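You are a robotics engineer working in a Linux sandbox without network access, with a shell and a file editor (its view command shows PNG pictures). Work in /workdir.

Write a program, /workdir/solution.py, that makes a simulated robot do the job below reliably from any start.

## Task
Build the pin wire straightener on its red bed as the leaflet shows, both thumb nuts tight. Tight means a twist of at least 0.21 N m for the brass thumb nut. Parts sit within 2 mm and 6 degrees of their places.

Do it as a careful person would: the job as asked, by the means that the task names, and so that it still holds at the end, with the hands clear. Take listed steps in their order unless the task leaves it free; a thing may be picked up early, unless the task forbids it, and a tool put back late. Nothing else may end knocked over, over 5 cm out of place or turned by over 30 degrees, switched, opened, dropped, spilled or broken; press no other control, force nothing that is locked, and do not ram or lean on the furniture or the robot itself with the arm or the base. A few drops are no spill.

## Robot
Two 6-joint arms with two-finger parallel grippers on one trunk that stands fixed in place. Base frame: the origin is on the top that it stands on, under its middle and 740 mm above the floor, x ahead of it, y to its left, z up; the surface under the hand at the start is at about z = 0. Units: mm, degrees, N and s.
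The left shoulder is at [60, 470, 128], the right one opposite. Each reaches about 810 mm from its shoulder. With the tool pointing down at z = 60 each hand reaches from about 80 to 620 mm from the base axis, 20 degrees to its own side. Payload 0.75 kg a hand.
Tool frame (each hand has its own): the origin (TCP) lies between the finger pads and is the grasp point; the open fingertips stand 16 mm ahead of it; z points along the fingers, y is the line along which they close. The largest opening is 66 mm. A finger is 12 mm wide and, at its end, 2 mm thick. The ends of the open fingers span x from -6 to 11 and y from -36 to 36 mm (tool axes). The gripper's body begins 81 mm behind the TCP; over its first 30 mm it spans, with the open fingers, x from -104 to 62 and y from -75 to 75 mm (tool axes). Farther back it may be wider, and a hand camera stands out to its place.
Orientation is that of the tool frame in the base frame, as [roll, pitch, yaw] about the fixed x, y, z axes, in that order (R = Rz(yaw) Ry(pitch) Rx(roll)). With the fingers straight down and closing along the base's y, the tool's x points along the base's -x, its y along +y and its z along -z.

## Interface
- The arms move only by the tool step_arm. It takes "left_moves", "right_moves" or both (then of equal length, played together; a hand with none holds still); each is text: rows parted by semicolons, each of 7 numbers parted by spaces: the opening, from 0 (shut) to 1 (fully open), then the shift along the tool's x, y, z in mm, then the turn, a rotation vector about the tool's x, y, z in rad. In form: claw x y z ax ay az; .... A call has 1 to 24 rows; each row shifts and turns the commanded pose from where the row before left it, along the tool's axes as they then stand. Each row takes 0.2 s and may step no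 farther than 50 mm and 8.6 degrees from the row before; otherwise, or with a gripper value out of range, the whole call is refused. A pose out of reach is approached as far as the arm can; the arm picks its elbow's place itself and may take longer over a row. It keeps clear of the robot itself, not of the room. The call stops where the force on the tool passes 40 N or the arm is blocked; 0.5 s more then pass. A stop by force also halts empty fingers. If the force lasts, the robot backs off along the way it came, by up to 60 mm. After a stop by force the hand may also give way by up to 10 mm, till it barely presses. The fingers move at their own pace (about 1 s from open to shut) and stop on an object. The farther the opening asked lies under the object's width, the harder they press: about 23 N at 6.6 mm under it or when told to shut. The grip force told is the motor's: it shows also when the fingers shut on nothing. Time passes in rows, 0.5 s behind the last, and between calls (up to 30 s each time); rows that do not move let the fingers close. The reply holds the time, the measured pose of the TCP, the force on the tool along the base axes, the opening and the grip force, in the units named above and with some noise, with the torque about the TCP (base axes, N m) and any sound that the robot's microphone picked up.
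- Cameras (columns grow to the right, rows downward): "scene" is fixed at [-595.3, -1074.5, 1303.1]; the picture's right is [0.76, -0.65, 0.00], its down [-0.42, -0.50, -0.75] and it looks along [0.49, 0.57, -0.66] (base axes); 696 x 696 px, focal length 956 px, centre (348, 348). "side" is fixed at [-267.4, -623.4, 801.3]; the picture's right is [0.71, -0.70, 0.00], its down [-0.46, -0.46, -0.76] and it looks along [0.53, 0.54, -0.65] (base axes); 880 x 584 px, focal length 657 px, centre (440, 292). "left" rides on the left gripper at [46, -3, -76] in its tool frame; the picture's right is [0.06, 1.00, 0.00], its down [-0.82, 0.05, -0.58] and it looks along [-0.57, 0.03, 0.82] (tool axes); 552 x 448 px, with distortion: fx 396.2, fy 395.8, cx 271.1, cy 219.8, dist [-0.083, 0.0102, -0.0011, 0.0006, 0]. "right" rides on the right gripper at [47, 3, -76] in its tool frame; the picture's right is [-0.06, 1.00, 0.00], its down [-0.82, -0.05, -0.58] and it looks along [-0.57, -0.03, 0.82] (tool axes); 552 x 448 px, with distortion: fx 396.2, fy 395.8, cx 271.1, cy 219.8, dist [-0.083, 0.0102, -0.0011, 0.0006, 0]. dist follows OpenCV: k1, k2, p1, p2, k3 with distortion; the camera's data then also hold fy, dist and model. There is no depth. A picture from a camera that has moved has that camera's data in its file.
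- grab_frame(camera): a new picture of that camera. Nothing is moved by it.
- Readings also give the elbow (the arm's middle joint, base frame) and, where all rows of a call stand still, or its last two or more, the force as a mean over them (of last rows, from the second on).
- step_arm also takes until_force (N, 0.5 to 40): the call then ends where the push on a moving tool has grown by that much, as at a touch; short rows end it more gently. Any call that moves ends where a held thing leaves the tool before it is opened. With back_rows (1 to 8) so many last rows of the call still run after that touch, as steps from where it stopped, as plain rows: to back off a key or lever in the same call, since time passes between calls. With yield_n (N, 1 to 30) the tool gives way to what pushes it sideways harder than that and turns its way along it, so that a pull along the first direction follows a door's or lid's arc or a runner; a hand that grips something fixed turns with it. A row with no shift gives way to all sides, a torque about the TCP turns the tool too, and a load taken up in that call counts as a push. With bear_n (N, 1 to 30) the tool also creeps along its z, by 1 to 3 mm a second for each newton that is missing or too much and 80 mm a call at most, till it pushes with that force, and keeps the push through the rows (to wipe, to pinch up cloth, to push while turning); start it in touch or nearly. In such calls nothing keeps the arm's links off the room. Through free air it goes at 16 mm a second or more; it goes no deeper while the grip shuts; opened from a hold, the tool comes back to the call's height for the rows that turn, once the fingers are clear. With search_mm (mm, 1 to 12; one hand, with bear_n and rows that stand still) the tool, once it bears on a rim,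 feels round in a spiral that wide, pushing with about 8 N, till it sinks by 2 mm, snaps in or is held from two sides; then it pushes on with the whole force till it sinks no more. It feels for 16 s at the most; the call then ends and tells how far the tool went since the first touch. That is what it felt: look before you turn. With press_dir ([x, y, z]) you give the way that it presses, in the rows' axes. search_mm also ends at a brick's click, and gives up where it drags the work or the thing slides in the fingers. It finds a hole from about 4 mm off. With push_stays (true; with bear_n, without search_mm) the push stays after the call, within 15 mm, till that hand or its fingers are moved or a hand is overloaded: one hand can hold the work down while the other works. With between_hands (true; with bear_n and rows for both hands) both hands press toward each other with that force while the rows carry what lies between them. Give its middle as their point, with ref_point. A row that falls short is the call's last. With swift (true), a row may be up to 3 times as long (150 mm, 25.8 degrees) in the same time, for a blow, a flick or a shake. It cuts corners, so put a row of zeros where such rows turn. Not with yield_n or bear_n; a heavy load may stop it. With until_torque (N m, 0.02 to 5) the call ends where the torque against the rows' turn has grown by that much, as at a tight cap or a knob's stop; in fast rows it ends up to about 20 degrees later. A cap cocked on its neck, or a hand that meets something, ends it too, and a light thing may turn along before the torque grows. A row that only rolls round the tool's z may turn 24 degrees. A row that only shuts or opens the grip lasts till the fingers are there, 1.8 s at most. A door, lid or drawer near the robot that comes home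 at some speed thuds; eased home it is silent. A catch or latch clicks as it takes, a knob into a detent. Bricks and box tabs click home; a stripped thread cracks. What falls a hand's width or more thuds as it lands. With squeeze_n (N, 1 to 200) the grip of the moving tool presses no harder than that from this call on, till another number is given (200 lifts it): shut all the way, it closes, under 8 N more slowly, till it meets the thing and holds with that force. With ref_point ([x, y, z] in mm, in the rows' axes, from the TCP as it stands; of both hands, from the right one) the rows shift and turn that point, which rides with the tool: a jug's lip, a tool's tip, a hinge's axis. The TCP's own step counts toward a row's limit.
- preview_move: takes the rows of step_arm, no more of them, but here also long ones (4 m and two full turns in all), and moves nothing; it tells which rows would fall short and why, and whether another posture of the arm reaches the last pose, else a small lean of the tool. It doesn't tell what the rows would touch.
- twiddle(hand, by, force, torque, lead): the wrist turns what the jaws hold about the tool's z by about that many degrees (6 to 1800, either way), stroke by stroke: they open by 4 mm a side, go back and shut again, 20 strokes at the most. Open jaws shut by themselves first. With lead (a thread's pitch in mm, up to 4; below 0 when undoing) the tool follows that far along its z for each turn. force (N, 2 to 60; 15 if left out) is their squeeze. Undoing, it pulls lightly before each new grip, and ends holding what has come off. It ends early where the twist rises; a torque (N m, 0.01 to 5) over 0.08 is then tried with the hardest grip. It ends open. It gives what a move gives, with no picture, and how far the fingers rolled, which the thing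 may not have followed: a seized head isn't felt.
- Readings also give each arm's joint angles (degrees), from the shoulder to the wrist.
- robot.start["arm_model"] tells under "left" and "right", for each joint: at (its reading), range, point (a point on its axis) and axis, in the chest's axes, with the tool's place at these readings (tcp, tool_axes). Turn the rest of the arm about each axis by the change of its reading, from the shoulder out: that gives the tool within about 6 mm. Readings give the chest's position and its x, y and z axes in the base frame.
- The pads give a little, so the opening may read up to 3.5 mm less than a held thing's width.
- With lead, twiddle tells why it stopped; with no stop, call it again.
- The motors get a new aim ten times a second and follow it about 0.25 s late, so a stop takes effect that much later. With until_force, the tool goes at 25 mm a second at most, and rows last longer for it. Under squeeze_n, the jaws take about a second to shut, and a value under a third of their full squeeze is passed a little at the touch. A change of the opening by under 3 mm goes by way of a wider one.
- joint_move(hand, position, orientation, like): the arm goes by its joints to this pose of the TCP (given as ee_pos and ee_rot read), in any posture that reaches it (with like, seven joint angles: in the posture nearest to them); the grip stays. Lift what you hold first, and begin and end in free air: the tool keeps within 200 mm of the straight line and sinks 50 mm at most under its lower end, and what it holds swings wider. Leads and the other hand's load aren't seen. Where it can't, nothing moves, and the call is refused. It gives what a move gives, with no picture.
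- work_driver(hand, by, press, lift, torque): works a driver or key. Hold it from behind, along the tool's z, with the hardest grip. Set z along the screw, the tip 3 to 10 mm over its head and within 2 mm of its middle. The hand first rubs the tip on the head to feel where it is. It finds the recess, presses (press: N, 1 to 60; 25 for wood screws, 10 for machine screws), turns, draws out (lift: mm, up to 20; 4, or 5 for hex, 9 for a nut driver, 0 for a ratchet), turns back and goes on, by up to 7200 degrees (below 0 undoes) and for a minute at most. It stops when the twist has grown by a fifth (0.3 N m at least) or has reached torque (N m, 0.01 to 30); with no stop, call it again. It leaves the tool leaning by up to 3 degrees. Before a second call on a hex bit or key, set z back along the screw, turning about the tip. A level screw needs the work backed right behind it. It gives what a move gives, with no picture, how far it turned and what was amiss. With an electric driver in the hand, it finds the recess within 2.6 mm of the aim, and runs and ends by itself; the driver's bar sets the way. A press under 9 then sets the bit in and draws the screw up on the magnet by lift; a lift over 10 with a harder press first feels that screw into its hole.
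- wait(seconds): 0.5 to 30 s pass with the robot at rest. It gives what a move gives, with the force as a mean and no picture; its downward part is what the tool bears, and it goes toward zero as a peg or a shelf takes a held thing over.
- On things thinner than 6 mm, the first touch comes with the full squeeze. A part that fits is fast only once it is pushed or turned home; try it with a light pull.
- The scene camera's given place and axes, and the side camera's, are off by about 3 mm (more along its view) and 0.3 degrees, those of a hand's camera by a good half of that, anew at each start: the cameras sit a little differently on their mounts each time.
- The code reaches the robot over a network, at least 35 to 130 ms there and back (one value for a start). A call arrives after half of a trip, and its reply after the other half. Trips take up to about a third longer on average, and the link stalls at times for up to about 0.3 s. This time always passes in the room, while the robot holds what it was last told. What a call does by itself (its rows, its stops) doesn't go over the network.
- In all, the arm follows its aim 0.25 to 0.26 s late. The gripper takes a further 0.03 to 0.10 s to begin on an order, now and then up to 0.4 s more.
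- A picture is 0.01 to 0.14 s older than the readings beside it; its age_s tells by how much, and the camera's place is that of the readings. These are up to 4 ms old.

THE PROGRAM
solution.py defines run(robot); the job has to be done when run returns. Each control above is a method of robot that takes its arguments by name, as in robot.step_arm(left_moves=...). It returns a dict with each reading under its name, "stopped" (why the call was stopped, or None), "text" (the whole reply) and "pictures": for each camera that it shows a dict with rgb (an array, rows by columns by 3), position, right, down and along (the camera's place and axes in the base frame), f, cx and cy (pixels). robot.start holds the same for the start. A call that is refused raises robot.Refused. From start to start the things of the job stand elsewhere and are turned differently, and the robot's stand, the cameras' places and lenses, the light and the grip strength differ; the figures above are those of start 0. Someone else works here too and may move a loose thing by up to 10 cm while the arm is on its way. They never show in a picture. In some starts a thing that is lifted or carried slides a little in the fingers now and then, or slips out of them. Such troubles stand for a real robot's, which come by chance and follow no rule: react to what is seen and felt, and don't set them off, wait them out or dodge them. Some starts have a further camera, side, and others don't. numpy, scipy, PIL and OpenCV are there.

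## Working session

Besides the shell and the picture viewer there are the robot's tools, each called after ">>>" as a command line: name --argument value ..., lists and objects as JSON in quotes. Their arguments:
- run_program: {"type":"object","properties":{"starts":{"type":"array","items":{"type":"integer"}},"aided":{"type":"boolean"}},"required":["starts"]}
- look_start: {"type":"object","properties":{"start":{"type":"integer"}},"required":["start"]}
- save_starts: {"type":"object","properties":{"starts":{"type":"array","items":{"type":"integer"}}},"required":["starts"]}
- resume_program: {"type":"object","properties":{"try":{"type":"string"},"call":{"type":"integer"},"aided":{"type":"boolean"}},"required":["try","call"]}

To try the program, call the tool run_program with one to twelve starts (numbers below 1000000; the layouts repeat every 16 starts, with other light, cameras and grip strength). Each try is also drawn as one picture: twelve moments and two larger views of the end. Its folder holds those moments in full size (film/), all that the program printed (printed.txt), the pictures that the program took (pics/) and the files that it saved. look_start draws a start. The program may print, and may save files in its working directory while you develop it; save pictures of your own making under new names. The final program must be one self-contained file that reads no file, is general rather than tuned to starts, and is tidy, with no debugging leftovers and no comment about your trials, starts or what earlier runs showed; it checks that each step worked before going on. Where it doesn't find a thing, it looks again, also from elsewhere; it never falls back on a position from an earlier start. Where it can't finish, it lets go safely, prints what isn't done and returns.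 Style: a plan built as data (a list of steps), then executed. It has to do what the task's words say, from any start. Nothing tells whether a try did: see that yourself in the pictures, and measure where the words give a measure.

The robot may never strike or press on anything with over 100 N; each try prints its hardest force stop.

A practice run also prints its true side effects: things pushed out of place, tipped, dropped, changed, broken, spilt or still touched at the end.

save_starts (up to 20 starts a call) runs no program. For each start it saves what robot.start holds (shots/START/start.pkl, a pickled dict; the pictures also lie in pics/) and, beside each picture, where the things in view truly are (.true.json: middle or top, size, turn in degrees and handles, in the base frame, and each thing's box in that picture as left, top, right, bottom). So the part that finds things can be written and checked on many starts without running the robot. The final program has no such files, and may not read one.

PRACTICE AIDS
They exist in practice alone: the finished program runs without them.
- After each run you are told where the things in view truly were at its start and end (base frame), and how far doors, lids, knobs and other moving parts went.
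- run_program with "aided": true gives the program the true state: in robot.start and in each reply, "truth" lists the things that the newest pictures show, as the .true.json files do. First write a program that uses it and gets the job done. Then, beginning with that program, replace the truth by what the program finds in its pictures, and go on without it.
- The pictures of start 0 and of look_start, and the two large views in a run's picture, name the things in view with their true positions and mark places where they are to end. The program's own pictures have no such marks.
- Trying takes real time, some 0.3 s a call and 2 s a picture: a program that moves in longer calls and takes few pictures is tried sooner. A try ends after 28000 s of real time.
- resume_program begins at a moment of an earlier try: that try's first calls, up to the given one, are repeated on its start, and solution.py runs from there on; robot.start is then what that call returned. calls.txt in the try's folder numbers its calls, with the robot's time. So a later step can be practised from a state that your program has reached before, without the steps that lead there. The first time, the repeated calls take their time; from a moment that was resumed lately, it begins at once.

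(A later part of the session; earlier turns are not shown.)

```bash
cd /workdir; cat src/10_core.py src/15_view.py src/20_arm.py
```

```text
"""Build the pin wire straightener on its red bed.

The arms' readings are some millimetres and degrees off, so each arm is first calibrated
with its hand camera against the five holes of the bare bed.  Every part is then looked at
just before it is taken, measured again in the fingers, steered over its place by feedback
on the readings, and looked at once more when it has been let go.

Units are mm and degrees.  Poses are 4 x 4 matrices in the base frame.
"""
import itertools
from dataclasses import dataclass

import cv2
import numpy as np
from scipy.optimize import least_squares
from scipy.spatial.transform import Rotation

# ---------------------------------------------------------------------------------------
# The kit.  Places are given in the bed's frame, whose origin is on the table under its middle.
# ---------------------------------------------------------------------------------------

HOLES = np.array([(17.5, -56), (-17.5, -28), (17.5, 0), (-17.5, 28), (17.5, 56)])
STUDS = np.array([(0.0, -98), (0.0, 98)])
HOLE_RADIUS, HOLE_FLOOR, BED_TOP, POST_TOP, STUD_TOP = 5.1, 4.0, 20.0, 49.0, 68.0
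PLATE_HOLES, PLATE_BORES = np.vstack([HOLES, STUDS]), [5.6] * 5 + [4.6] * 2
RACK_SLOTS = np.array([(0.0, y) for y in (-84, -42, 0, 42, 84)])
RACK_FLOOR, RACK_TOP, STAND_TOP = 8.0, 26.0, 18.0
LEAFLET_WIDTH, LEAFLET_HEIGHT, LEAFLET_SETBACK, LEAFLET_DEPTH = 420.0, 273.0, 130.0, 195.0
# The share of the table that belongs to this kit: beyond it are walls and another kit.
WORK_DEPTH, WORK_LEFT, WORK_RIGHT = 400.0, 610.0, -520.0


@dataclass(frozen=True)
class Kind:
    """A kind of part.  A part's frame has its origin in the middle of its top face."""
    name: str
    count: int
    width: float
    length: float
    height: float
    grip: float  # how far under the top face the fingertips hold it
    face: float = 0.0  # radius of the top face of a round part
    bore: float = 0.0
    brass: bool = False


AXLE = Kind("axle", 5, 10, 10, 52, grip=22, face=3.8)
SPACER = Kind("spacer", 5, 19, 19, 9, grip=8, face=9.4, bore=5.5, brass=True)
ROLLER = Kind("roller", 5, 36, 36, 18, grip=17, face=17.8, bore=5.5)
PLATE = Kind("bridge plate", 1, 54, 228, 6, grip=6.5)
NUT = Kind("thumb nut", 2, 28, 28, 17, grip=11, face=13.3, bore=4.2, brass=True)
RINGS = (SPACER, ROLLER, NUT)


@dataclass(eq=False)
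class Part:
    kind: Kind
    pose: np.ndarray
    quality: float = 1.0
    built: bool = False

    @property
    def place(self):
        return self.pose[:3, 3]


class Trouble(Exception):
    """An attempt went wrong; the step may be tried again."""


# ---------------------------------------------------------------------------------------
# Geometry
# ---------------------------------------------------------------------------------------

UP = np.array([0.0, 0.0, 1.0])


def turn(axis, degrees):
    """Pose(s) turned about one coordinate axis."""
    angle = np.radians(degrees)
    i = "xyz".index(axis)
    j, k = (i + 1) % 3, (i + 2) % 3
    pose = np.zeros(np.shape(angle) + (4, 4))
    pose[..., i, i] = pose[..., 3, 3] = 1
    pose[..., j, j] = pose[..., k, k] = np.cos(angle)
    pose[..., k, j], pose[..., j, k] = np.sin(angle), -np.sin(angle)
    return pose


def shift(offset):
    """Pose(s) shifted by an offset."""
    offset = np.asarray(offset, float)
    pose = np.tile(np.eye(4), offset.shape[:-1] + (1, 1))
    pose[..., :3, 3] = offset
    return pose


def nudge(offset, degrees):
    """A pose from an offset and a rotation vector."""
    pose = shift(offset)
    pose[:3, :3] = Rotation.from_rotvec(np.radians(degrees)).as_matrix()
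    return pose


def flat_pose(x, y, yaw):
    return shift([x, y, 0]) @ turn("z", yaw)


def inverse(pose):
    return np.linalg.inv(pose)


def apply(pose, points):
    """Points carried by one pose, or by each of several."""
    points = np.asarray(points, float)
    origin = pose[..., :3, 3] if points.ndim == 1 else pose[..., None, :3, 3]
    return points @ np.swapaxes(pose[..., :3, :3], -1, -2) + origin


def at_height(xy, z):
    xy = np.asarray(xy, float)[..., :2]
    return np.concatenate([xy, np.full(xy.shape[:-1] + (1,), float(z))], axis=-1)


def norm(vectors):
    return np.linalg.norm(vectors, axis=-1)


def angle_of(pose):
    """How far a pose is turned, in degrees."""
    cosine = (np.trace(pose[..., :3, :3], axis1=-2, axis2=-1) - 1) / 2
    return np.degrees(np.arccos(np.clip(cosine, -1, 1)))


def yaw_of(pose):
    return np.degrees(np.arctan2(pose[1, 0], pose[0, 0]))


def tool_pose(place, yaw, lean=0.0, point=(0, 0, 0)):
    """The tool pointing down, leaning towards the heading `yaw`, with its `point` at `place`."""
    attitude = turn("z", yaw) @ turn("y", 180 - np.asarray(lean, float))
    return shift(place) @ attitude @ shift(-np.asarray(point, float))


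# ---------------------------------------------------------------------------------------
# Pictures
# ---------------------------------------------------------------------------------------

FINGER_TIP = 16.5


def camera_pose(picture):
    pose = shift(picture["position"])
    axes = np.column_stack([picture["right"], picture["down"], picture["along"]])
    pose[:3, :3] = Rotation.from_matrix(axes).as_matrix()
    return pose


def finger_points(opening, back, end=(-2.5, 9.5)):
    """Points on both fingers' outlines, at these distances behind their tips (tool frame)."""
    back = np.asarray(back, float)
    flare = np.minimum(back, 62)
    low, high, thick = np.minimum(end[0], -2.5 - 0.18 * flare), np.maximum(end[1], 9.5 + 0.3 * flare), 2.5 + 0.33 * flare
    points = [np.column_stack([low + across * (high - low), opening / 2 + deep * thick, FINGER_TIP - back])
              for across in np.linspace(0, 1, 4) for deep in (0, 1)]
    return np.array([np.vstack(points) * [1, sign, 1] for sign in (1, -1)])


class View:
    """A picture with its camera.  A hand camera's pose follows its arm's calibration."""

    def __init__(self, picture, arm=None, q=None, opening=None):
        self.picture, self.arm, self.q, self.opening = picture, arm, q, opening
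        self.image = cv2.GaussianBlur(picture["rgb"], (0, 0), 0.6)
        self.focal = np.array([picture["f"], picture.get("fy", picture["f"])])
        self.centre = np.array([picture["cx"], picture["cy"]])
        self.distortion = np.array(picture.get("dist", np.zeros(5)), float)
        self.clear = np.full(self.image.shape[:2], 255, np.uint8)
        self.update()

    def update(self):
        if self.arm is None:
            self.pose = camera_pose(self.picture)
            return
        self.tool = self.arm.pose_at(self.q)
        self.pose = self.tool @ self.arm.camera_in_tool()
        self.clear[:] = 255
        for finger in finger_points(self.opening, [0, 25, 50, 62]):
            local = apply(inverse(self.arm.camera_in_tool()), finger)
            outline = cv2.convexHull(self.pixels(local).astype(np.int32))
            cv2.fillConvexPoly(self.clear, outline, 0)
            cv2.polylines(self.clear, [outline], True, 0, 7)

    def pixels(self, local):
        """Pixels of points in the camera's frame."""
        xy = local[..., :2] / np.maximum(local[..., 2:], 1.0)
        x, y = np.moveaxis(xy, -1, 0)
        k1, k2, p1, p2, _ = self.distortion
        r2 = np.minimum(x * x + y * y, 2.0)
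        skew = np.stack([2 * p1 * x * y + p2 * (r2 + 2 * x * x), p1 * (r2 + 2 * y * y) + 2 * p2 * x * y], axis=-1)
        return (xy * (1 + k1 * r2 + k2 * r2 * r2)[..., None] + np.clip(skew, -0.01, 0.01)) * self.focal + self.centre

    def project(self, points):
        return self.pixels((points - self.pose[:3, 3]) @ self.pose[:3, :3])

    def on_level(self, pixels, z):
        """Where the rays of pixels meet the height z."""
        flat = (np.reshape(pixels, (-1, 1, 2)) - self.centre) / self.focal
        flat = cv2.undistortPoints(flat, np.eye(3), self.distortion).reshape(-1, 2)
        rays = at_height(flat, 1) @ self.pose[:3, :3].T
        return self.pose[:3, 3] + rays * ((z - self.pose[2, 3]) / np.minimum(rays[:, 2:], -1e-3))

    def sample(self, pixels, image=None):
        """Colours at pixels, and whether each is in the picture and clear of the fingers."""
        image = self.image.astype(np.float32) if image is None else image
        shape = np.shape(pixels)[:-1]
        grid = np.clip(np.reshape(pixels, (shape[0], -1, 2)), -9, 9999).astype(np.float32)
        colours = cv2.remap(image, grid, None, cv2.INTER_LINEAR)
        seen = cv2.remap(self.clear, grid, None, cv2.INTER_LINEAR) == 255
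        return colours.reshape(shape + image.shape[2:]), seen.reshape(shape)

    def shows(self, poses, points):
        """How well this camera would show each point from each of some poses, from 0 to 1."""
        local = apply(inverse(poses), points)
        _, seen = self.sample(self.pixels(local), self.clear)
        return seen * (local[..., 2] > 50) * np.clip((520 - norm(local)) / 170, 0, 1)

    def colours(self, points):
        return self.sample(self.project(points))


def is_red(colours):
    red, green, blue = np.moveaxis(colours.astype(np.float32), -1, 0)
    return (red > 1.75 * green) & (red > 1.75 * blue) & (red > 35)


def circle(radius, z=0.0, count=48):
    """An outline: points on a level circle, and a second point just beyond each."""
    angles = np.linspace(0, 2 * np.pi, count, endpoint=False) + np.array([[0], [0.01]])
    return np.stack([radius * np.cos(angles), radius * np.sin(angles), np.full_like(angles, z)], axis=-1)


def find_edges(view, outline, reach):
    """The strongest edge within `reach` pixels across each point of an outline."""
    pixels, beyond = view.project(outline)
    normals = (beyond - pixels)[:, ::-1] * [1, -1]
    normals /= norm(normals)[:, None] + 1e-12
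    offsets = np.arange(-reach - 1, reach + 1.01, 0.5)
    colours, seen = view.sample(pixels[:, None] + offsets[:, None] * normals[:, None])
    slope = norm(colours[:, 2:] - colours[:, :-2])
    peak, rows = slope[:, 1:-1].argmax(axis=1) + 1, np.arange(len(pixels))
    before, top, after = (slope[rows, peak + i] for i in (-1, 0, 1))
    offset = offsets[peak + 1] + 0.25 * (before - after) / np.minimum(before - 2 * top + after, -1e-6)
    seen = seen.all(axis=1)
    return pixels + offset[:, None] * normals, normals, seen & (top > 3) & (top >= np.maximum(before, after)), seen


def fit_outline(views, outline_at, guess, spread, reaches=(5, 3, 2)):
    """Fit the parameters of an outline to the edges in some views.

    Gives the parameters and the share of the visible outline that lies on an edge.
    """
    guess = best = np.array(guess, float)
    for reach in reaches:
        edges = [find_edges(view, outline_at(best), reach) for view in views]

        def misses(values):
            points = outline_at(values)[0]
            return np.concatenate([((view.project(points) - pixels) * normals).sum(axis=1)[found]
                                   for view, (pixels, normals, found, _) in zip(views, edges)])

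        for _ in range(3):
            miss = misses(best)
            slopes = np.column_stack([(misses(best + step) - miss) / 1e-3 for step in np.diag(spread) * 1e-3])
            weights = 1 / (1 + (miss / (0.25 * reach)) ** 2) ** 2
            hessian = (slopes.T * weights) @ slopes + np.eye(len(best))
            best = best - spread * np.linalg.solve(hessian, slopes.T @ (weights * miss) + (best - guess) / spread)
    visible = sum(seen.sum() for *_, seen in edges)
    return best, (np.abs(misses(best)) < 0.9).sum() / max(visible, 0.4 * len(edges[0][3]))


# ---------------------------------------------------------------------------------------
# An arm
# ---------------------------------------------------------------------------------------

FULL_OPENING = 66.0
JOINT_LOW = np.array([-170, -88, 14, -85, 12, -168])
JOINT_HIGH = np.array([170, 78, 162, 85, 122, 168])
# How far each joint rests from its aim after turning forward, and after turning back.
LAG_FORWARD = np.array([-0.15, -0.25, -0.55, -0.2, -0.25, -0.2])
LAG_BACK = np.array([0.15, 1.45, 0.6, 0.2, 0.25, 0.2])
# What calibration may find: joint offsets, camera shift and turn, base shift and tilt.
ERROR_SPREAD = np.array([1.0] * 3 + [3.0] * 3 + [1.5] * 3 + [0.15] * 3 + [5.0] * 3 + [0.4] * 2)


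class Arm:
    """Kinematics, calibration and motion of one arm.

    Joint angles are those of the ideal linkage that gives the read pose.  The methods take and
    give true poses: the read ones corrected by the calibration in `errors`.
    """

    def __init__(self, robot, hand):
        self.robot, self.hand = robot, hand
        self.side = 1 if hand == "left" else -1
        model = robot.start["arm_model"][hand]
        points = np.array(model["point"])
        self.shoulder = points[1] + robot.start["chest position"]
        self.links = norm(np.diff([points[1], points[3], points[5], model["tcp"]], axis=0))
        self.errors = np.zeros(len(ERROR_SPREAD))
        self.opening = FULL_OPENING
        self.held = None
        self.biases = [np.zeros(3)]
        self.lag = (LAG_FORWARD + LAG_BACK) / 2
        self.reply = robot.start
        picture = robot.start["pictures"][hand]
        self.mount = inverse(self._read_pose()) @ camera_pose(picture)
        self.mount[:3, 3] = 46.45, -2.8 * self.side, -76.1
        self.biases = [(camera_pose(picture) @ inverse(self.mount) - self._read_pose())[:3, 3]]
        self.q = self._solve(self._read_pose())

    # Kinematics

    def frames(self, q):
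        """The ideal linkage's elbow, wrist and tool poses."""
        a, b, c, d, e, f = np.moveaxis(q, -1, 0)
        upper, fore, hand = (shift(UP * length) for length in self.links)
        elbow = shift(self.shoulder) @ turn("z", a) @ turn("y", b) @ upper
        wrist = elbow @ turn("y", c) @ fore
        return elbow, wrist, wrist @ turn("z", d) @ turn("y", e) @ turn("z", f) @ hand

    def _solve(self, pose):
        """The ideal linkage's joint angles, elbow up; NaN beyond its reach."""
        upper, fore, hand = self.links
        x, y, z = np.moveaxis(apply(pose, -UP * hand) - self.shoulder, -1, 0)
        with np.errstate(invalid="ignore"):
            c = np.arccos((x * x + y * y + z * z - upper ** 2 - fore ** 2) / (2 * upper * fore))
        b = np.arctan2(np.hypot(x, y), z) - np.arctan2(fore * np.sin(c), upper + fore * np.cos(c))
        a, b, c = np.degrees([np.arctan2(y, x), b, c])
        w = turn("y", -b - c) @ turn("z", -a) @ pose
        wrist = np.degrees([np.arctan2(w[..., 1, 2], w[..., 0, 2]),
                            np.arctan2(np.hypot(w[..., 0, 2], w[..., 1, 2]), w[..., 2, 2]),
                            np.arctan2(w[..., 2, 1], -w[..., 2, 0])])
        return np.stack([a, b, c, *wrist], axis=-1)

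    def _base(self, errors):
        return nudge(self.shoulder + errors[12:15], [*errors[15:], 0]) @ shift(-self.shoulder)

    def pose_at(self, q, errors=None):
        errors = self.errors if errors is None else errors
        return self._base(errors) @ self.frames(q + errors[:6])[2]

    def camera_in_tool(self, errors=None):
        errors = self.errors if errors is None else errors
        return shift(errors[6:9]) @ self.mount @ nudge([0, 0, 0], errors[9:12])

    def joints_for(self, pose):
        return self._solve(inverse(self._base(self.errors)) @ pose) - self.errors[:6]

    def reaches(self, pose, spare=0.0):
        q = self.joints_for(pose)
        return np.all((q > JOINT_LOW + spare) & (q < JOINT_HIGH - spare), axis=-1)

    def heading_to(self, place):
        offset = np.asarray(place)[:2] - self.shoulder[:2]
        return np.degrees(np.arctan2(offset[1], offset[0]))

    # Readings

    def _read_pose(self):
        pose = shift(self.reply[self.hand + "_ee_pos"] + np.mean(self.biases, axis=0))
        pose[:3, :3] = Rotation.from_euler("xyz", self.reply[self.hand + "_ee_rot"], degrees=True).as_matrix()
        return pose

    @property
    def pose(self):
        return self.pose_at(self.q)

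    @property
    def width(self):
        return self.reply[self.hand + "_grip_width"]

    def take_reply(self, reply, aim=None):
        """Note the readings, and where in its play each joint now rests."""
        self.reply = reply
        before, self.q = self.q, self._solve(self._read_pose())
        aim = before - self.lag if aim is None else aim
        moved, asked = self.q - before, aim - (before - self.lag)
        lag = np.clip(self.q - aim, LAG_FORWARD, LAG_BACK)
        lag = np.where((moved > 0.2) & (asked > 0), LAG_FORWARD, lag)
        self.lag = np.where((moved < -0.2) & (asked < 0), LAG_BACK, lag)
        return reply

    def look(self):
        """A picture taken at rest."""
        self.rest()
        picture = self.robot.grab_frame(camera=self.hand)["pictures"][self.hand]
        return View(picture, self, self._solve(camera_pose(picture) @ inverse(self.mount)), self.width)

    def learn_bias(self, view):
        """The position reading has a constant bias that the camera's data do not have."""
        self.biases.append(self.frames(view.q)[2][:3, 3] - self.reply[self.hand + "_ee_pos"])

    # Motion

    def _rows(self, aims):
        poses = self.frames(np.vstack([self.q - self.lag, aims]))[2]
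        steps = inverse(poses[:-1]) @ poses[1:]
        turns = Rotation.from_matrix(steps[:, :3, :3]).as_rotvec()
        rows = np.column_stack([np.full(len(steps), self.opening / FULL_OPENING), steps[:, :3, 3], turns])
        return {self.hand + "_moves": ";".join(" ".join(f"{v:.5f}" for v in row) for row in rows)}

    def send(self, aims, **options):
        """Lead the aim through a list of joint angles."""
        aims = np.array(aims)
        if not np.isfinite(aims).all():
            raise Trouble("a pose is out of reach")
        for chunk in np.array_split(aims, -(-len(aims) // 24)):
            self.take_reply(self.robot.step_arm(**self._rows(chunk), **options), chunk[-1])
            if self.reply["stopped"]:
                break
        return self.reply

    def rest(self, rows=1, **options):
        return self.send([self.q - self.lag] * rows, **options)

    def set_opening(self, opening, rows=1, **options):
        self.opening = float(np.clip(opening, 0, FULL_OPENING))
        return self.rest(rows, **options)

    def _aim_for(self, goal, heading):
        """The aim that brings the joints to `goal` when they arrive turning the way of `heading`."""
        edge = np.where(heading > 0, LAG_FORWARD, LAG_BACK)
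        return goal - self.lag - (edge - self.lag) * np.clip(np.abs(heading) / 0.12, 0, 1)

    def follow(self, path, pace=40.0, **options):
        """Move along a dense path of joint angles that starts at the present ones, easing in and out."""
        poses = self.frames(path)[2]
        steps = inverse(poses[:-1]) @ poses[1:]
        effort = np.append(0, np.cumsum(np.maximum(norm(steps[:, :3, 3]) / pace, angle_of(steps) / 6.5) + 1e-9))
        count = int(np.ceil(effort[-1])) + (2 if effort[-1] > 0.5 else 0)
        speed = np.minimum(1, np.minimum(np.arange(1, count + 1), np.arange(count, 0, -1)) / 3)
        along = np.cumsum(speed) / speed.sum() * effort[-1]
        goals = np.column_stack([np.interp(along, effort, joint) for joint in path.T])
        lead = self._aim_for(path[-1], path[-1] - path[int(0.7 * (len(path) - 1))]) - path[-1]
        blend = np.minimum(1, np.arange(1, count + 1) / min(count, 3))[:, None]
        return self.send(goals - self.lag * (1 - blend) + lead * blend, **options)

    def line_to(self, pose):
        """Joint angles along the straight line to a pose."""
        start, share = self.pose, np.linspace(0, 1, 12)[:, None]
        poses = shift(start[:3, 3] + share * (pose[:3, 3] - start[:3, 3]))
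        spin = Rotation.from_matrix(pose[:3, :3] @ start[:3, :3].T).as_rotvec()
        poses[:, :3, :3] = Rotation.from_rotvec(share * spin).as_matrix() @ start[:3, :3]
        path = self.joints_for(poses)
        if not np.isfinite(path).all():
            raise Trouble("a pose is out of reach")
        return path

    def move(self, pose, pace=20.0, **options):
        return self.follow(self.line_to(pose), pace, **options)

    def steer(self, pose, point, tolerance, tries=8):
        """Correct the aim until a point of the tool is level with, and within `tolerance` of, its place at `pose`."""
        for attempt in range(tries + 1):
            miss = apply(pose, point) - apply(self.pose, point)
            LOG("   steer", attempt, miss, angle_of(inverse(pose) @ self.pose).round(2), self.joints_for(pose) - self.q, self.lag)
            if attempt == tries or (norm(miss[:2]) < tolerance and abs(miss[2]) < 1.5):
                return norm(miss[:2])
            goal = self.joints_for(pose)
            self.send([self._aim_for(goal, goal - self.q)])

    def lift(self, rise, pace=20.0):
        return self.move(shift(UP * rise) @ self.pose, pace)
```

```bash
cd /workdir; cat src/35_find.py src/37_calib.py src/40_bench.py
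```

```text
# ---------------------------------------------------------------------------------------
# Finding the parts
# ---------------------------------------------------------------------------------------

class TopView:
    """The level z around a place as seen from straight above, searched for circles."""

    STEP = 1.25

    def __init__(self, view, z, middle=None, reach=330):
        middle = view.on_level(view.centre - [0, 50], z)[0] if middle is None else middle
        span = np.arange(-reach, reach + self.STEP, self.STEP)
        self.grid = at_height(np.stack(np.meshgrid(middle[0] + span, middle[1] + span), axis=-1), z)
        index = np.indices(self.grid.shape[:2], np.float32) / 8
        coarse = view.project(self.grid[::8, ::8]).astype(np.float32)
        colours, seen = view.sample(cv2.remap(coarse, index[1], index[0], cv2.INTER_LINEAR, borderValue=(-9, -9)))
        seen &= (self.grid - view.pose[:3, 3]) @ view.pose[:3, 2] > 20
        tones = np.log(cv2.GaussianBlur(colours, (0, 0), 0.7) + 12)
        gx, gy = (cv2.Sobel(tones, -1, *order) / 8 for order in ((1, 0), (0, 1)))
        # Each pixel's edge direction as a doubled angle (cosine, sine), faded where the edge is weak.
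        field = np.stack([(gx * gx - gy * gy).sum(axis=-1), (2 * gx * gy).sum(axis=-1)])
        self.field = field * cv2.erode(seen.astype(np.uint8), np.ones((5, 5))) / (np.hypot(*field) + 0.03 ** 2)

    def roundness(self, radius):
        """For each pixel, how well the edges around it form a circle of this radius."""
        radius /= self.STEP
        span = np.arange(-int(radius + 3), int(radius + 3) + 1)
        spokes = span + 1j * span[:, None]
        weights = np.exp(-0.5 * ((np.abs(spokes) - radius) / 0.6) ** 2)
        kernel = weights * np.exp(2j * np.angle(spokes)) / weights.sum()
        return cv2.filter2D(self.field[0], -1, kernel.real) + cv2.filter2D(self.field[1], -1, kernel.imag)

    def peaks(self, score, threshold, most):
        """Places of the highest local maxima of a score."""
        found = (score > threshold) & (score == cv2.dilate(score, np.ones((7, 7))))
        return self.grid[found][np.argsort(-score[found])[:most]]


def circles(middles, radii, count=32):
    """An outline of several level circles."""
    radii = np.broadcast_to(radii, len(middles))
    return np.concatenate([circle(radius, count=count) + middle for middle, radius in zip(middles, radii)], axis=1)


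def polygon(corners, count=24):
    """An outline along a closed polygon."""
    shares = np.linspace(0.04, 0.96, count) + np.array([[0], [1e-3]])
    return np.concatenate([a + shares[..., None] * (b - a) for a, b in zip(corners, np.roll(corners, -1, 0))], axis=1)


def face_outline(kind):
    """The edges of a part's top face, in its own frame."""
    if kind is PLATE:
        return circles(at_height(PLATE_HOLES, 0), PLATE_BORES)
    return circles(np.zeros((2, 3)), [kind.face, kind.bore or kind.face], 56)


def colour_around(view, pose, radius):
    """The median colour on a circle, or None if little of it is in view."""
    colours, seen = view.colours(apply(pose, circle(radius)[0]))
    return np.median(colours[seen], axis=0) + 1 if seen.sum() > 12 else None


def is_brass(colour):
    return colour is not None and colour[2] < 0.55 * colour[1] and colour[1] > 0.6 * colour[0]


def is_grey(colour):
    return colour is not None and colour[2] > 0.82 * colour[1] and colour[1] > 0.85 * colour[0]


def has_colour_of(ring, view, face):
    colour = colour_around(view, face, (ring.face + ring.bore) / 2)
    return is_brass(colour) if ring.brass else is_grey(colour)


def find_rings(view, rings, middle=None, reach=330):
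    """Rings that lie on the table: the kind, the middle of the face and the quality of each."""
    top, found = TopView(view, 13, middle, reach), []
    for ring in rings:
        outline = face_outline(ring)
        for peak in top.peaks(np.minimum(top.roundness(ring.face), top.roundness(ring.bore) + 0.1), 0.55, 10):
            guess = view.on_level(view.project(peak), ring.height)[0]
            place, quality = fit_outline([view], lambda xyz: outline + xyz, guess, [4, 4, 4], (2, 1.5))
            if quality > 0.7 and has_colour_of(ring, view, shift(place)):
                found.append((ring, view.on_level(view.project(place), ring.height)[0], quality))
    return found


def match_pattern(spots, pattern, tolerance):
    """The pose (x, y, yaw) that lays most points of a pattern on spots, and how many it lays there."""
    spots, pattern = spots[:, :2] @ [1, 1j], pattern @ [1, 1j]
    best, most = None, 0
    for i, j in itertools.combinations(range(len(pattern)), 2):
        spins = (spots[None] - spots[:, None]) / (pattern[j] - pattern[i])
        for a, b in np.argwhere(np.abs(np.abs(spins) - 1) * abs(pattern[j] - pattern[i]) < tolerance):
            spin = spins[a, b] / abs(spins[a, b])
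            origin = (spots[a] + spots[b] - spin * (pattern[i] + pattern[j])) / 2
            gaps = np.abs(origin + spin * pattern - spots[:, None]).min(axis=0)
            score = np.sum((gaps < tolerance) * (1 - 0.1 * gaps / tolerance))
            if score > most:
                best, most = np.array([origin.real, origin.imag, np.degrees(np.angle(spin))]), score
    return best, int(np.ceil(most))


def find_axle_tops(view):
    """Places of what looks like the top of an axle in the rack."""
    top = TopView(view, RACK_FLOOR + AXLE.height)
    return [spot for spot in top.peaks(top.roundness(4.5), 0.5, 30)
            if is_grey(colour_around(view, shift(spot), 2)) and not is_grey(colour_around(view, shift(spot), 11))]


def find_plate_holes(view):
    """Places of what looks like a hole of the bridge plate on its stand."""
    top = TopView(view, STAND_TOP + PLATE.height)
    return [spot for spot in top.peaks(top.roundness(5.2), 0.5, 20) if is_grey(colour_around(view, shift(spot), 8))]


def find_leaflet(views):
    """The pose of the middle of the leaflet's foot edge: the large pale sheet that leans back."""
    slope = np.hypot(LEAFLET_SETBACK, LEAFLET_HEIGHT)
    shades = [np.log(cv2.morphologyEx(view.image.min(axis=2), cv2.MORPH_CLOSE, np.ones((7, 7))) + np.float32(20))
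              for view in views]

    def border(margin):
        across, up = LEAFLET_WIDTH / 2 + margin, np.array([-margin, slope + margin]) / slope
        corners = [(u * LEAFLET_SETBACK, a, u * LEAFLET_HEIGHT) for u, a in zip(up[[0, 0, 1, 1]], [-across, across, across, -across])]
        return polygon(np.array(corners), 7)[0]

    best = np.array([450.0, 0, 0])
    for step, counts in ((20, (11, 22, 5)), (7, (4, 4, 4)), (2, (4, 4, 4))):
        axes = [value + step * scale * np.arange(-n, n + 1) for value, scale, n in zip(best, (1, 1, 0.3), counts)]
        poses = np.stack(np.meshgrid(*axes), axis=-1).reshape(-1, 3)
        frames, contrast = shift(at_height(poses, 0)) @ turn("z", poses[:, 2]), 0
        for view, shade in zip(views, shades):
            if view.arm is None or step < 20:
                inside, outside = (view.project(apply(frames, border(m))) for m in (-step - 1, step + 1))
                (pale, seen), (dark, also_seen) = view.sample(inside, shade), view.sample(outside, shade)
                contrast = contrast + (np.clip(pale - dark, 0, 1) * seen * also_seen).sum(axis=1)
        best = poses[contrast.argmax()]
    return flat_pose(*best)


# ---------------------------------------------------------------------------------------
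# Finding the bed, and calibrating the arms on it
# ---------------------------------------------------------------------------------------

def bed_candidates(views):
    """Middles of red patches that could be the bed, the likeliest first."""
    found = []
    for view in views:
        count, labels = cv2.connectedComponents((is_red(view.image) & (view.clear > 0)).astype(np.uint8))
        for label in np.flatnonzero(np.bincount(labels.ravel())[1:] > 300) + 1:
            outline = max(cv2.findContours((labels == label).astype(np.uint8), cv2.RETR_EXTERNAL,
                                           cv2.CHAIN_APPROX_NONE)[0], key=len)
            points = view.on_level(outline, BED_TOP - 4)[:, :2].astype(np.float32)
            middle, sides, _ = cv2.minAreaRect(points)
            misfit = abs(max(sides) - 290) + 2 * abs(min(sides) - 110)
            if 60 < middle[0] < 600 and abs(middle[1]) < 600:
                found.append((misfit, middle))
    return [np.array(middle) for _, middle in sorted(found)]


def find_holes(view, bed, trusted):
    """The pixels of the bed's five holes in the order of HOLES (NaN where hidden), or None.

    Unless the bed's pose is `trusted`, all five have to be in view.
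    """
    top, spots = TopView(view, BED_TOP, bed[:3, 3], 180), []
    for peak in top.peaks(top.roundness(HOLE_RADIUS), 0.5, 15):
        (x, y, radius), support = fit_outline([view], lambda v: circle(v[2], BED_TOP) + [v[0], v[1], 0],
                                              [*peak[:2], HOLE_RADIUS], [3, 3, 1], (3, 2))
        paint, seen = view.colours(circle(8.5)[0] + peak)
        if support > 0.8 and abs(radius - HOLE_RADIUS) < 1.1 and np.mean(is_red(paint) & seen) > 0.8:
            spots.append((x, y, BED_TOP))
    spots = np.reshape(spots, (-1, 3))
    fitted, count = match_pattern(spots, HOLES, 8.0)
    if count < (3 if trusted else 5):
        return None
    gaps = norm(apply(flat_pose(*fitted) if count == 5 else bed, at_height(HOLES, BED_TOP)) - spots[:, None])
    pixels = np.where(gaps.min(axis=0)[:, None] < 8, view.project(spots[gaps.argmin(axis=0)]), np.nan)
    return pixels if np.isfinite(pixels).sum() >= 6 else None


def calibrate(arms, sightings, bed):
    """Fit the arms' errors and the bed's pose to (view, hole pixels) pairs; gives that pose and the misfit."""
    size = len(ERROR_SPREAD)

    def misses(values):
        holes = apply(flat_pose(*values[:3]), at_height(HOLES, BED_TOP))
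        result = []
        for arm, scaled in zip(arms, values[3:].reshape(-1, size)):
            own = [(view, pixels) for view, pixels in sightings if view.arm is arm]
            if own:
                errors = scaled * ERROR_SPREAD
                cameras = arm.pose_at(np.array([view.q for view, _ in own]), errors) @ arm.camera_in_tool(errors)
                seen = own[0][0].pixels(apply(inverse(cameras), holes))
                result.append(np.nan_to_num(seen - [pixels for _, pixels in own]).ravel() / 0.25)
        return np.concatenate(result + [values[3:]])

    values = np.concatenate([bed[:2, 3], [yaw_of(bed)]] + [arm.errors / ERROR_SPREAD for arm in arms])
    values = least_squares(misses, values, max_nfev=8).x
    fit = least_squares(misses, values, loss="soft_l1", f_scale=2, max_nfev=15)
    for arm, scaled in zip(arms, fit.x[3:].reshape(-1, size)):
        arm.errors = scaled * ERROR_SPREAD
    return flat_pose(*fit.x[:3]), 0.25 * np.median(np.abs(fit.fun[:10 * len(sightings)]))


# ---------------------------------------------------------------------------------------
# What stands on the table, and how far a hand keeps from it
# ---------------------------------------------------------------------------------------

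class Solid:
    """A box with rounded upright edges, given by the pose of the middle of its top."""

    def __init__(self, top, size, rounding=0.0):
        self.to_local = inverse(top @ shift([0, 0, -size[2] / 2]))
        self.half, self.rounding = np.array(size) / 2 - [rounding, rounding, 0], rounding
        self.top = top[2, 3] if top[2, 2] > 0.999 else np.inf

    def distance(self, points):
        def beyond(a, b):
            return np.hypot(np.maximum(a, 0), np.maximum(b, 0)) + np.minimum(np.maximum(a, b), 0)

        x, y, z = np.moveaxis(np.abs(apply(self.to_local, points)) - self.half, -1, 0)
        return beyond(beyond(x, y) - self.rounding, z)


def block(frame, x, y, top, width, length, rounding=0.0):
    """A solid that stands on the table."""
    return Solid(frame @ shift([x, y, top]), [width, length, top + 50], rounding)


def pillar(frame, x, y, top, radius):
    return block(frame, x, y, top, 2 * radius, 2 * radius, radius)


def slope(frame, foot, head, thickness, width):
    """A solid that leans from its foot (x, z) to its head (x, z)."""
    run, rise = np.subtract(head, foot)
    top = frame @ shift([head[0], 0, head[1]]) @ turn("y", np.degrees(np.arctan2(run, rise)))
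    return Solid(top, [thickness, width, np.hypot(run, rise)])


def box_points(low, high, counts):
    return np.array(list(itertools.product(*map(np.linspace, low, high, counts))))


HAND_BODY = np.vstack([box_points((-32, -75, -111), (32, 75, -81), (3, 7, 2)),
                       box_points((-110, -25, -140), (-45, 25, -81), (3, 3, 2)),
                       box_points((-25, -40, -225), (25, 40, -140), (2, 3, 3)),
                       box_points((33, -15, -95), (62, 15, -63), (2, 2, 2))])


def hand_points(opening, held=None):
    """Points on the hand and on what it holds, in the tool's frame."""
    fingers = finger_points(opening, [0, 5, 10, 16, 23, 32, 45, 62, 80], (-5.0, 10.5))
    points = [fingers.reshape(-1, 3), HAND_BODY]
    if held is not None:
        half = np.array([held.kind.width, held.kind.length, 0]) / 2
        points.append(apply(held.pose, box_points(-half - UP * held.kind.height, half, (2, 7, 2))))
    return np.vstack(points)


class Bench:
    """The places of the bed, the leaflet, the rack, the plate's stand and the parts."""

    def __init__(self, shoulders):
        self.shoulders = shoulders
        self.bed = self.leaflet = self.rack = self.stand = None
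        self.parts = []

    def loose(self, kind):
        return [part for part in self.parts if part.kind is kind and not part.built]

    def in_work_area(self, points, margin=0.0):
        x, y = np.moveaxis(np.asarray(points)[..., :2] - self.bed[:2, 3], -1, 0)
        return (x < WORK_DEPTH - margin) & (y < WORK_LEFT - margin) & (y > WORK_RIGHT + margin)

    def on_fixture(self, place):
        """Whether a place lies on the bed, the rack or the plate's stand, or under the leaflet."""
        areas = [(self.bed, 47, 139), (self.rack, 20, 106), (self.stand, 27, 88),
                 (self.leaflet @ shift([300, 0, 0]), 300, LEAFLET_WIDTH / 2)]
        return any(frame is not None and np.all(np.abs(apply(inverse(frame), place)[:2]) < half) for frame, *half in areas)

    def solids(self, without=None):
        base, bed, area = np.eye(4), self.bed, shift(self.bed[:3, 3])
        solids = [pillar(base, 0, 0, 58, 51), pillar(base, 0, 0, 95, 40), slope(base, (0, 60), (-160, 600), 44, 60),
                  block(area, WORK_DEPTH + 100, 0, 900, 200, 3000), block(area, 0, WORK_LEFT + 100, 900, 3000, 200),
                  block(area, 0, WORK_RIGHT - 200, 105, 400, 400),
                  slope(self.leaflet, (0, 0), (LEAFLET_SETBACK, LEAFLET_HEIGHT), 16, LEAFLET_WIDTH + 16),
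                  slope(self.leaflet, (LEAFLET_DEPTH, 0), (LEAFLET_SETBACK - 20, LEAFLET_HEIGHT - 40), 30, LEAFLET_WIDTH + 16),
                  block(bed, 0, 0, 11, 94, 278), block(bed, 0, 0, BED_TOP, 80, 228)]
        for x, y, _ in self.shoulders:
            solids += [pillar(base, x, y, 25, 114), pillar(base, x, y, 190, 80)]
        for x, y in STUDS:
            solids += [block(bed, x, y, POST_TOP, 28, 20), pillar(bed, x, y, STUD_TOP, 4)]
        if self.rack is not None:
            solids.append(block(self.rack, 0, 0, RACK_TOP, 40, 212))
        if self.stand is not None:
            solids.append(block(self.stand, 0, 0, 8, 58, 178))
        for part in self.parts:
            if part is not without:
                kind = part.kind
                solids.append(Solid(part.pose, [kind.width, kind.length, kind.height], kind.width / 2 * (kind.face > 0)))
        return solids


def clearance(arm, q, points, solids, cap):
    """For each row of joint angles, how far the arm and the points on its hand keep from the solids, up to `cap`."""
    elbow, wrist, _ = (frame[:, :3, 3] for frame in arm.frames(q))
    tools = arm.pose_at(q)
    places = np.concatenate([apply(tools, points), np.linspace(elbow, wrist, 5, axis=1)], axis=1).astype(np.float32)
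    radii = np.append(np.zeros(len(points)), [62, 50, 45, 45, 45])
    middles = places.mean(axis=1)
    spans = (norm(places - middles[:, None]) + radii).max(axis=1)
    nearest = np.full(len(q), float(cap))
    for solid in solids:
        rows = solid.distance(middles) - spans < nearest
        columns = (places[..., 2].min(axis=0) - radii < solid.top + cap)
        if rows.any() and columns.any():
            gaps = solid.distance(places[rows][:, columns]) - radii[columns]
            nearest[rows] = np.minimum(nearest[rows], gaps.min(axis=1))
    return nearest


# ---------------------------------------------------------------------------------------
# Choosing how to hold a part
# ---------------------------------------------------------------------------------------

LEANS = np.arange(-30, 36, 5.0)
LOOK_BACK, LIFT, HOVER = 55.0, 45.0, 20.0
PICK_GAP, RELEASE_GAP = 12.0, 5.0  # how much wider than a part the fingers open


def held_pose(kind, lean):
    """Where a part is to sit in the tool's frame: its grip on the middle of the pads."""
    across = 0.5 if kind is NUT else 3.0
    upright = turn("y", lean - 180) @ turn("z", 90 * (kind is PLATE))
    dip = max(np.sin(np.radians(lean)) * (corner - across) for corner in (-2, 10))
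    return shift([across, 0, FINGER_TIP]) @ upright @ shift(UP * (kind.grip - dip))


@dataclass
class Stance:
    """How an arm stands when its part is at a place."""
    arm: Arm
    lean: float
    yaw: float
    cost: float

    def tool(self, kind, place):
        return shift(place) @ turn("z", self.yaw) @ inverse(held_pose(kind, self.lean))


def best_stance(arm, lean, kind, pose, solids, taking, rise):
    """The cheapest stance in which to take a part from a pose, or to leave it there.

    `rise` is how far straight up the part has to go, or come from.
    """
    yaws = yaw_of(pose) + (np.array([0.0, 180]) if kind is PLATE else np.arange(0, 360, 7.5))
    tools = Stance(arm, lean, yaws, 0).tool(kind, pose[:3, 3])
    ways = [tools, shift(UP * rise / 2) @ tools, shift(UP * rise) @ tools]
    if taking:
        ways += [tools @ shift(-UP * LOOK_BACK / 2), tools @ shift(-UP * LOOK_BACK)]
    q = arm.joints_for(np.stack(ways, axis=1))
    room = np.minimum(q - JOINT_LOW, JOINT_HIGH - q).min(axis=1)
    costs = np.where(room.min(axis=1) > 0, 0.0, np.inf)
    rows = np.flatnonzero(costs == 0)
    if len(rows):
        beside = [solid for solid in solids if solid.top > pose[2, 3] - kind.grip]
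        points = hand_points(kind.width + (PICK_GAP if taking else RELEASE_GAP))
        gap = clearance(arm, q[rows].reshape(-1, 6), points, beside, 12).reshape(len(rows), -1).min(axis=1)
        costs[rows] = np.where(gap > 0, 60 / (np.maximum(gap, 0) + 1), np.inf)
        costs[rows] += 0.25 * np.maximum(25 - room[rows], 0).sum(axis=1) + 0.015 * np.abs(q[rows, 0, 5])
    return Stance(arm, lean, yaws[costs.argmin()], costs.min() + 0.1 * abs(lean))


def plan_transfer(arms, bench, part, goal, rise, leans=LEANS):
    """The cheapest pair of stances in which one arm takes a part and leaves it at a goal, or None."""
    solids, best, least = bench.solids(without=part), None, np.inf
    for lean in sorted(leans, key=abs):
        if least < 13 + 0.2 * abs(lean):
            break
        for arm in arms:
            take = best_stance(arm, lean, part.kind, part.pose, solids, True, LIFT)
            if take.cost + 4 < least:
                leave = best_stance(arm, lean, part.kind, goal, solids, False, rise)
                if take.cost + leave.cost < least:
                    best, least = (take, leave), take.cost + leave.cost
    return best
```

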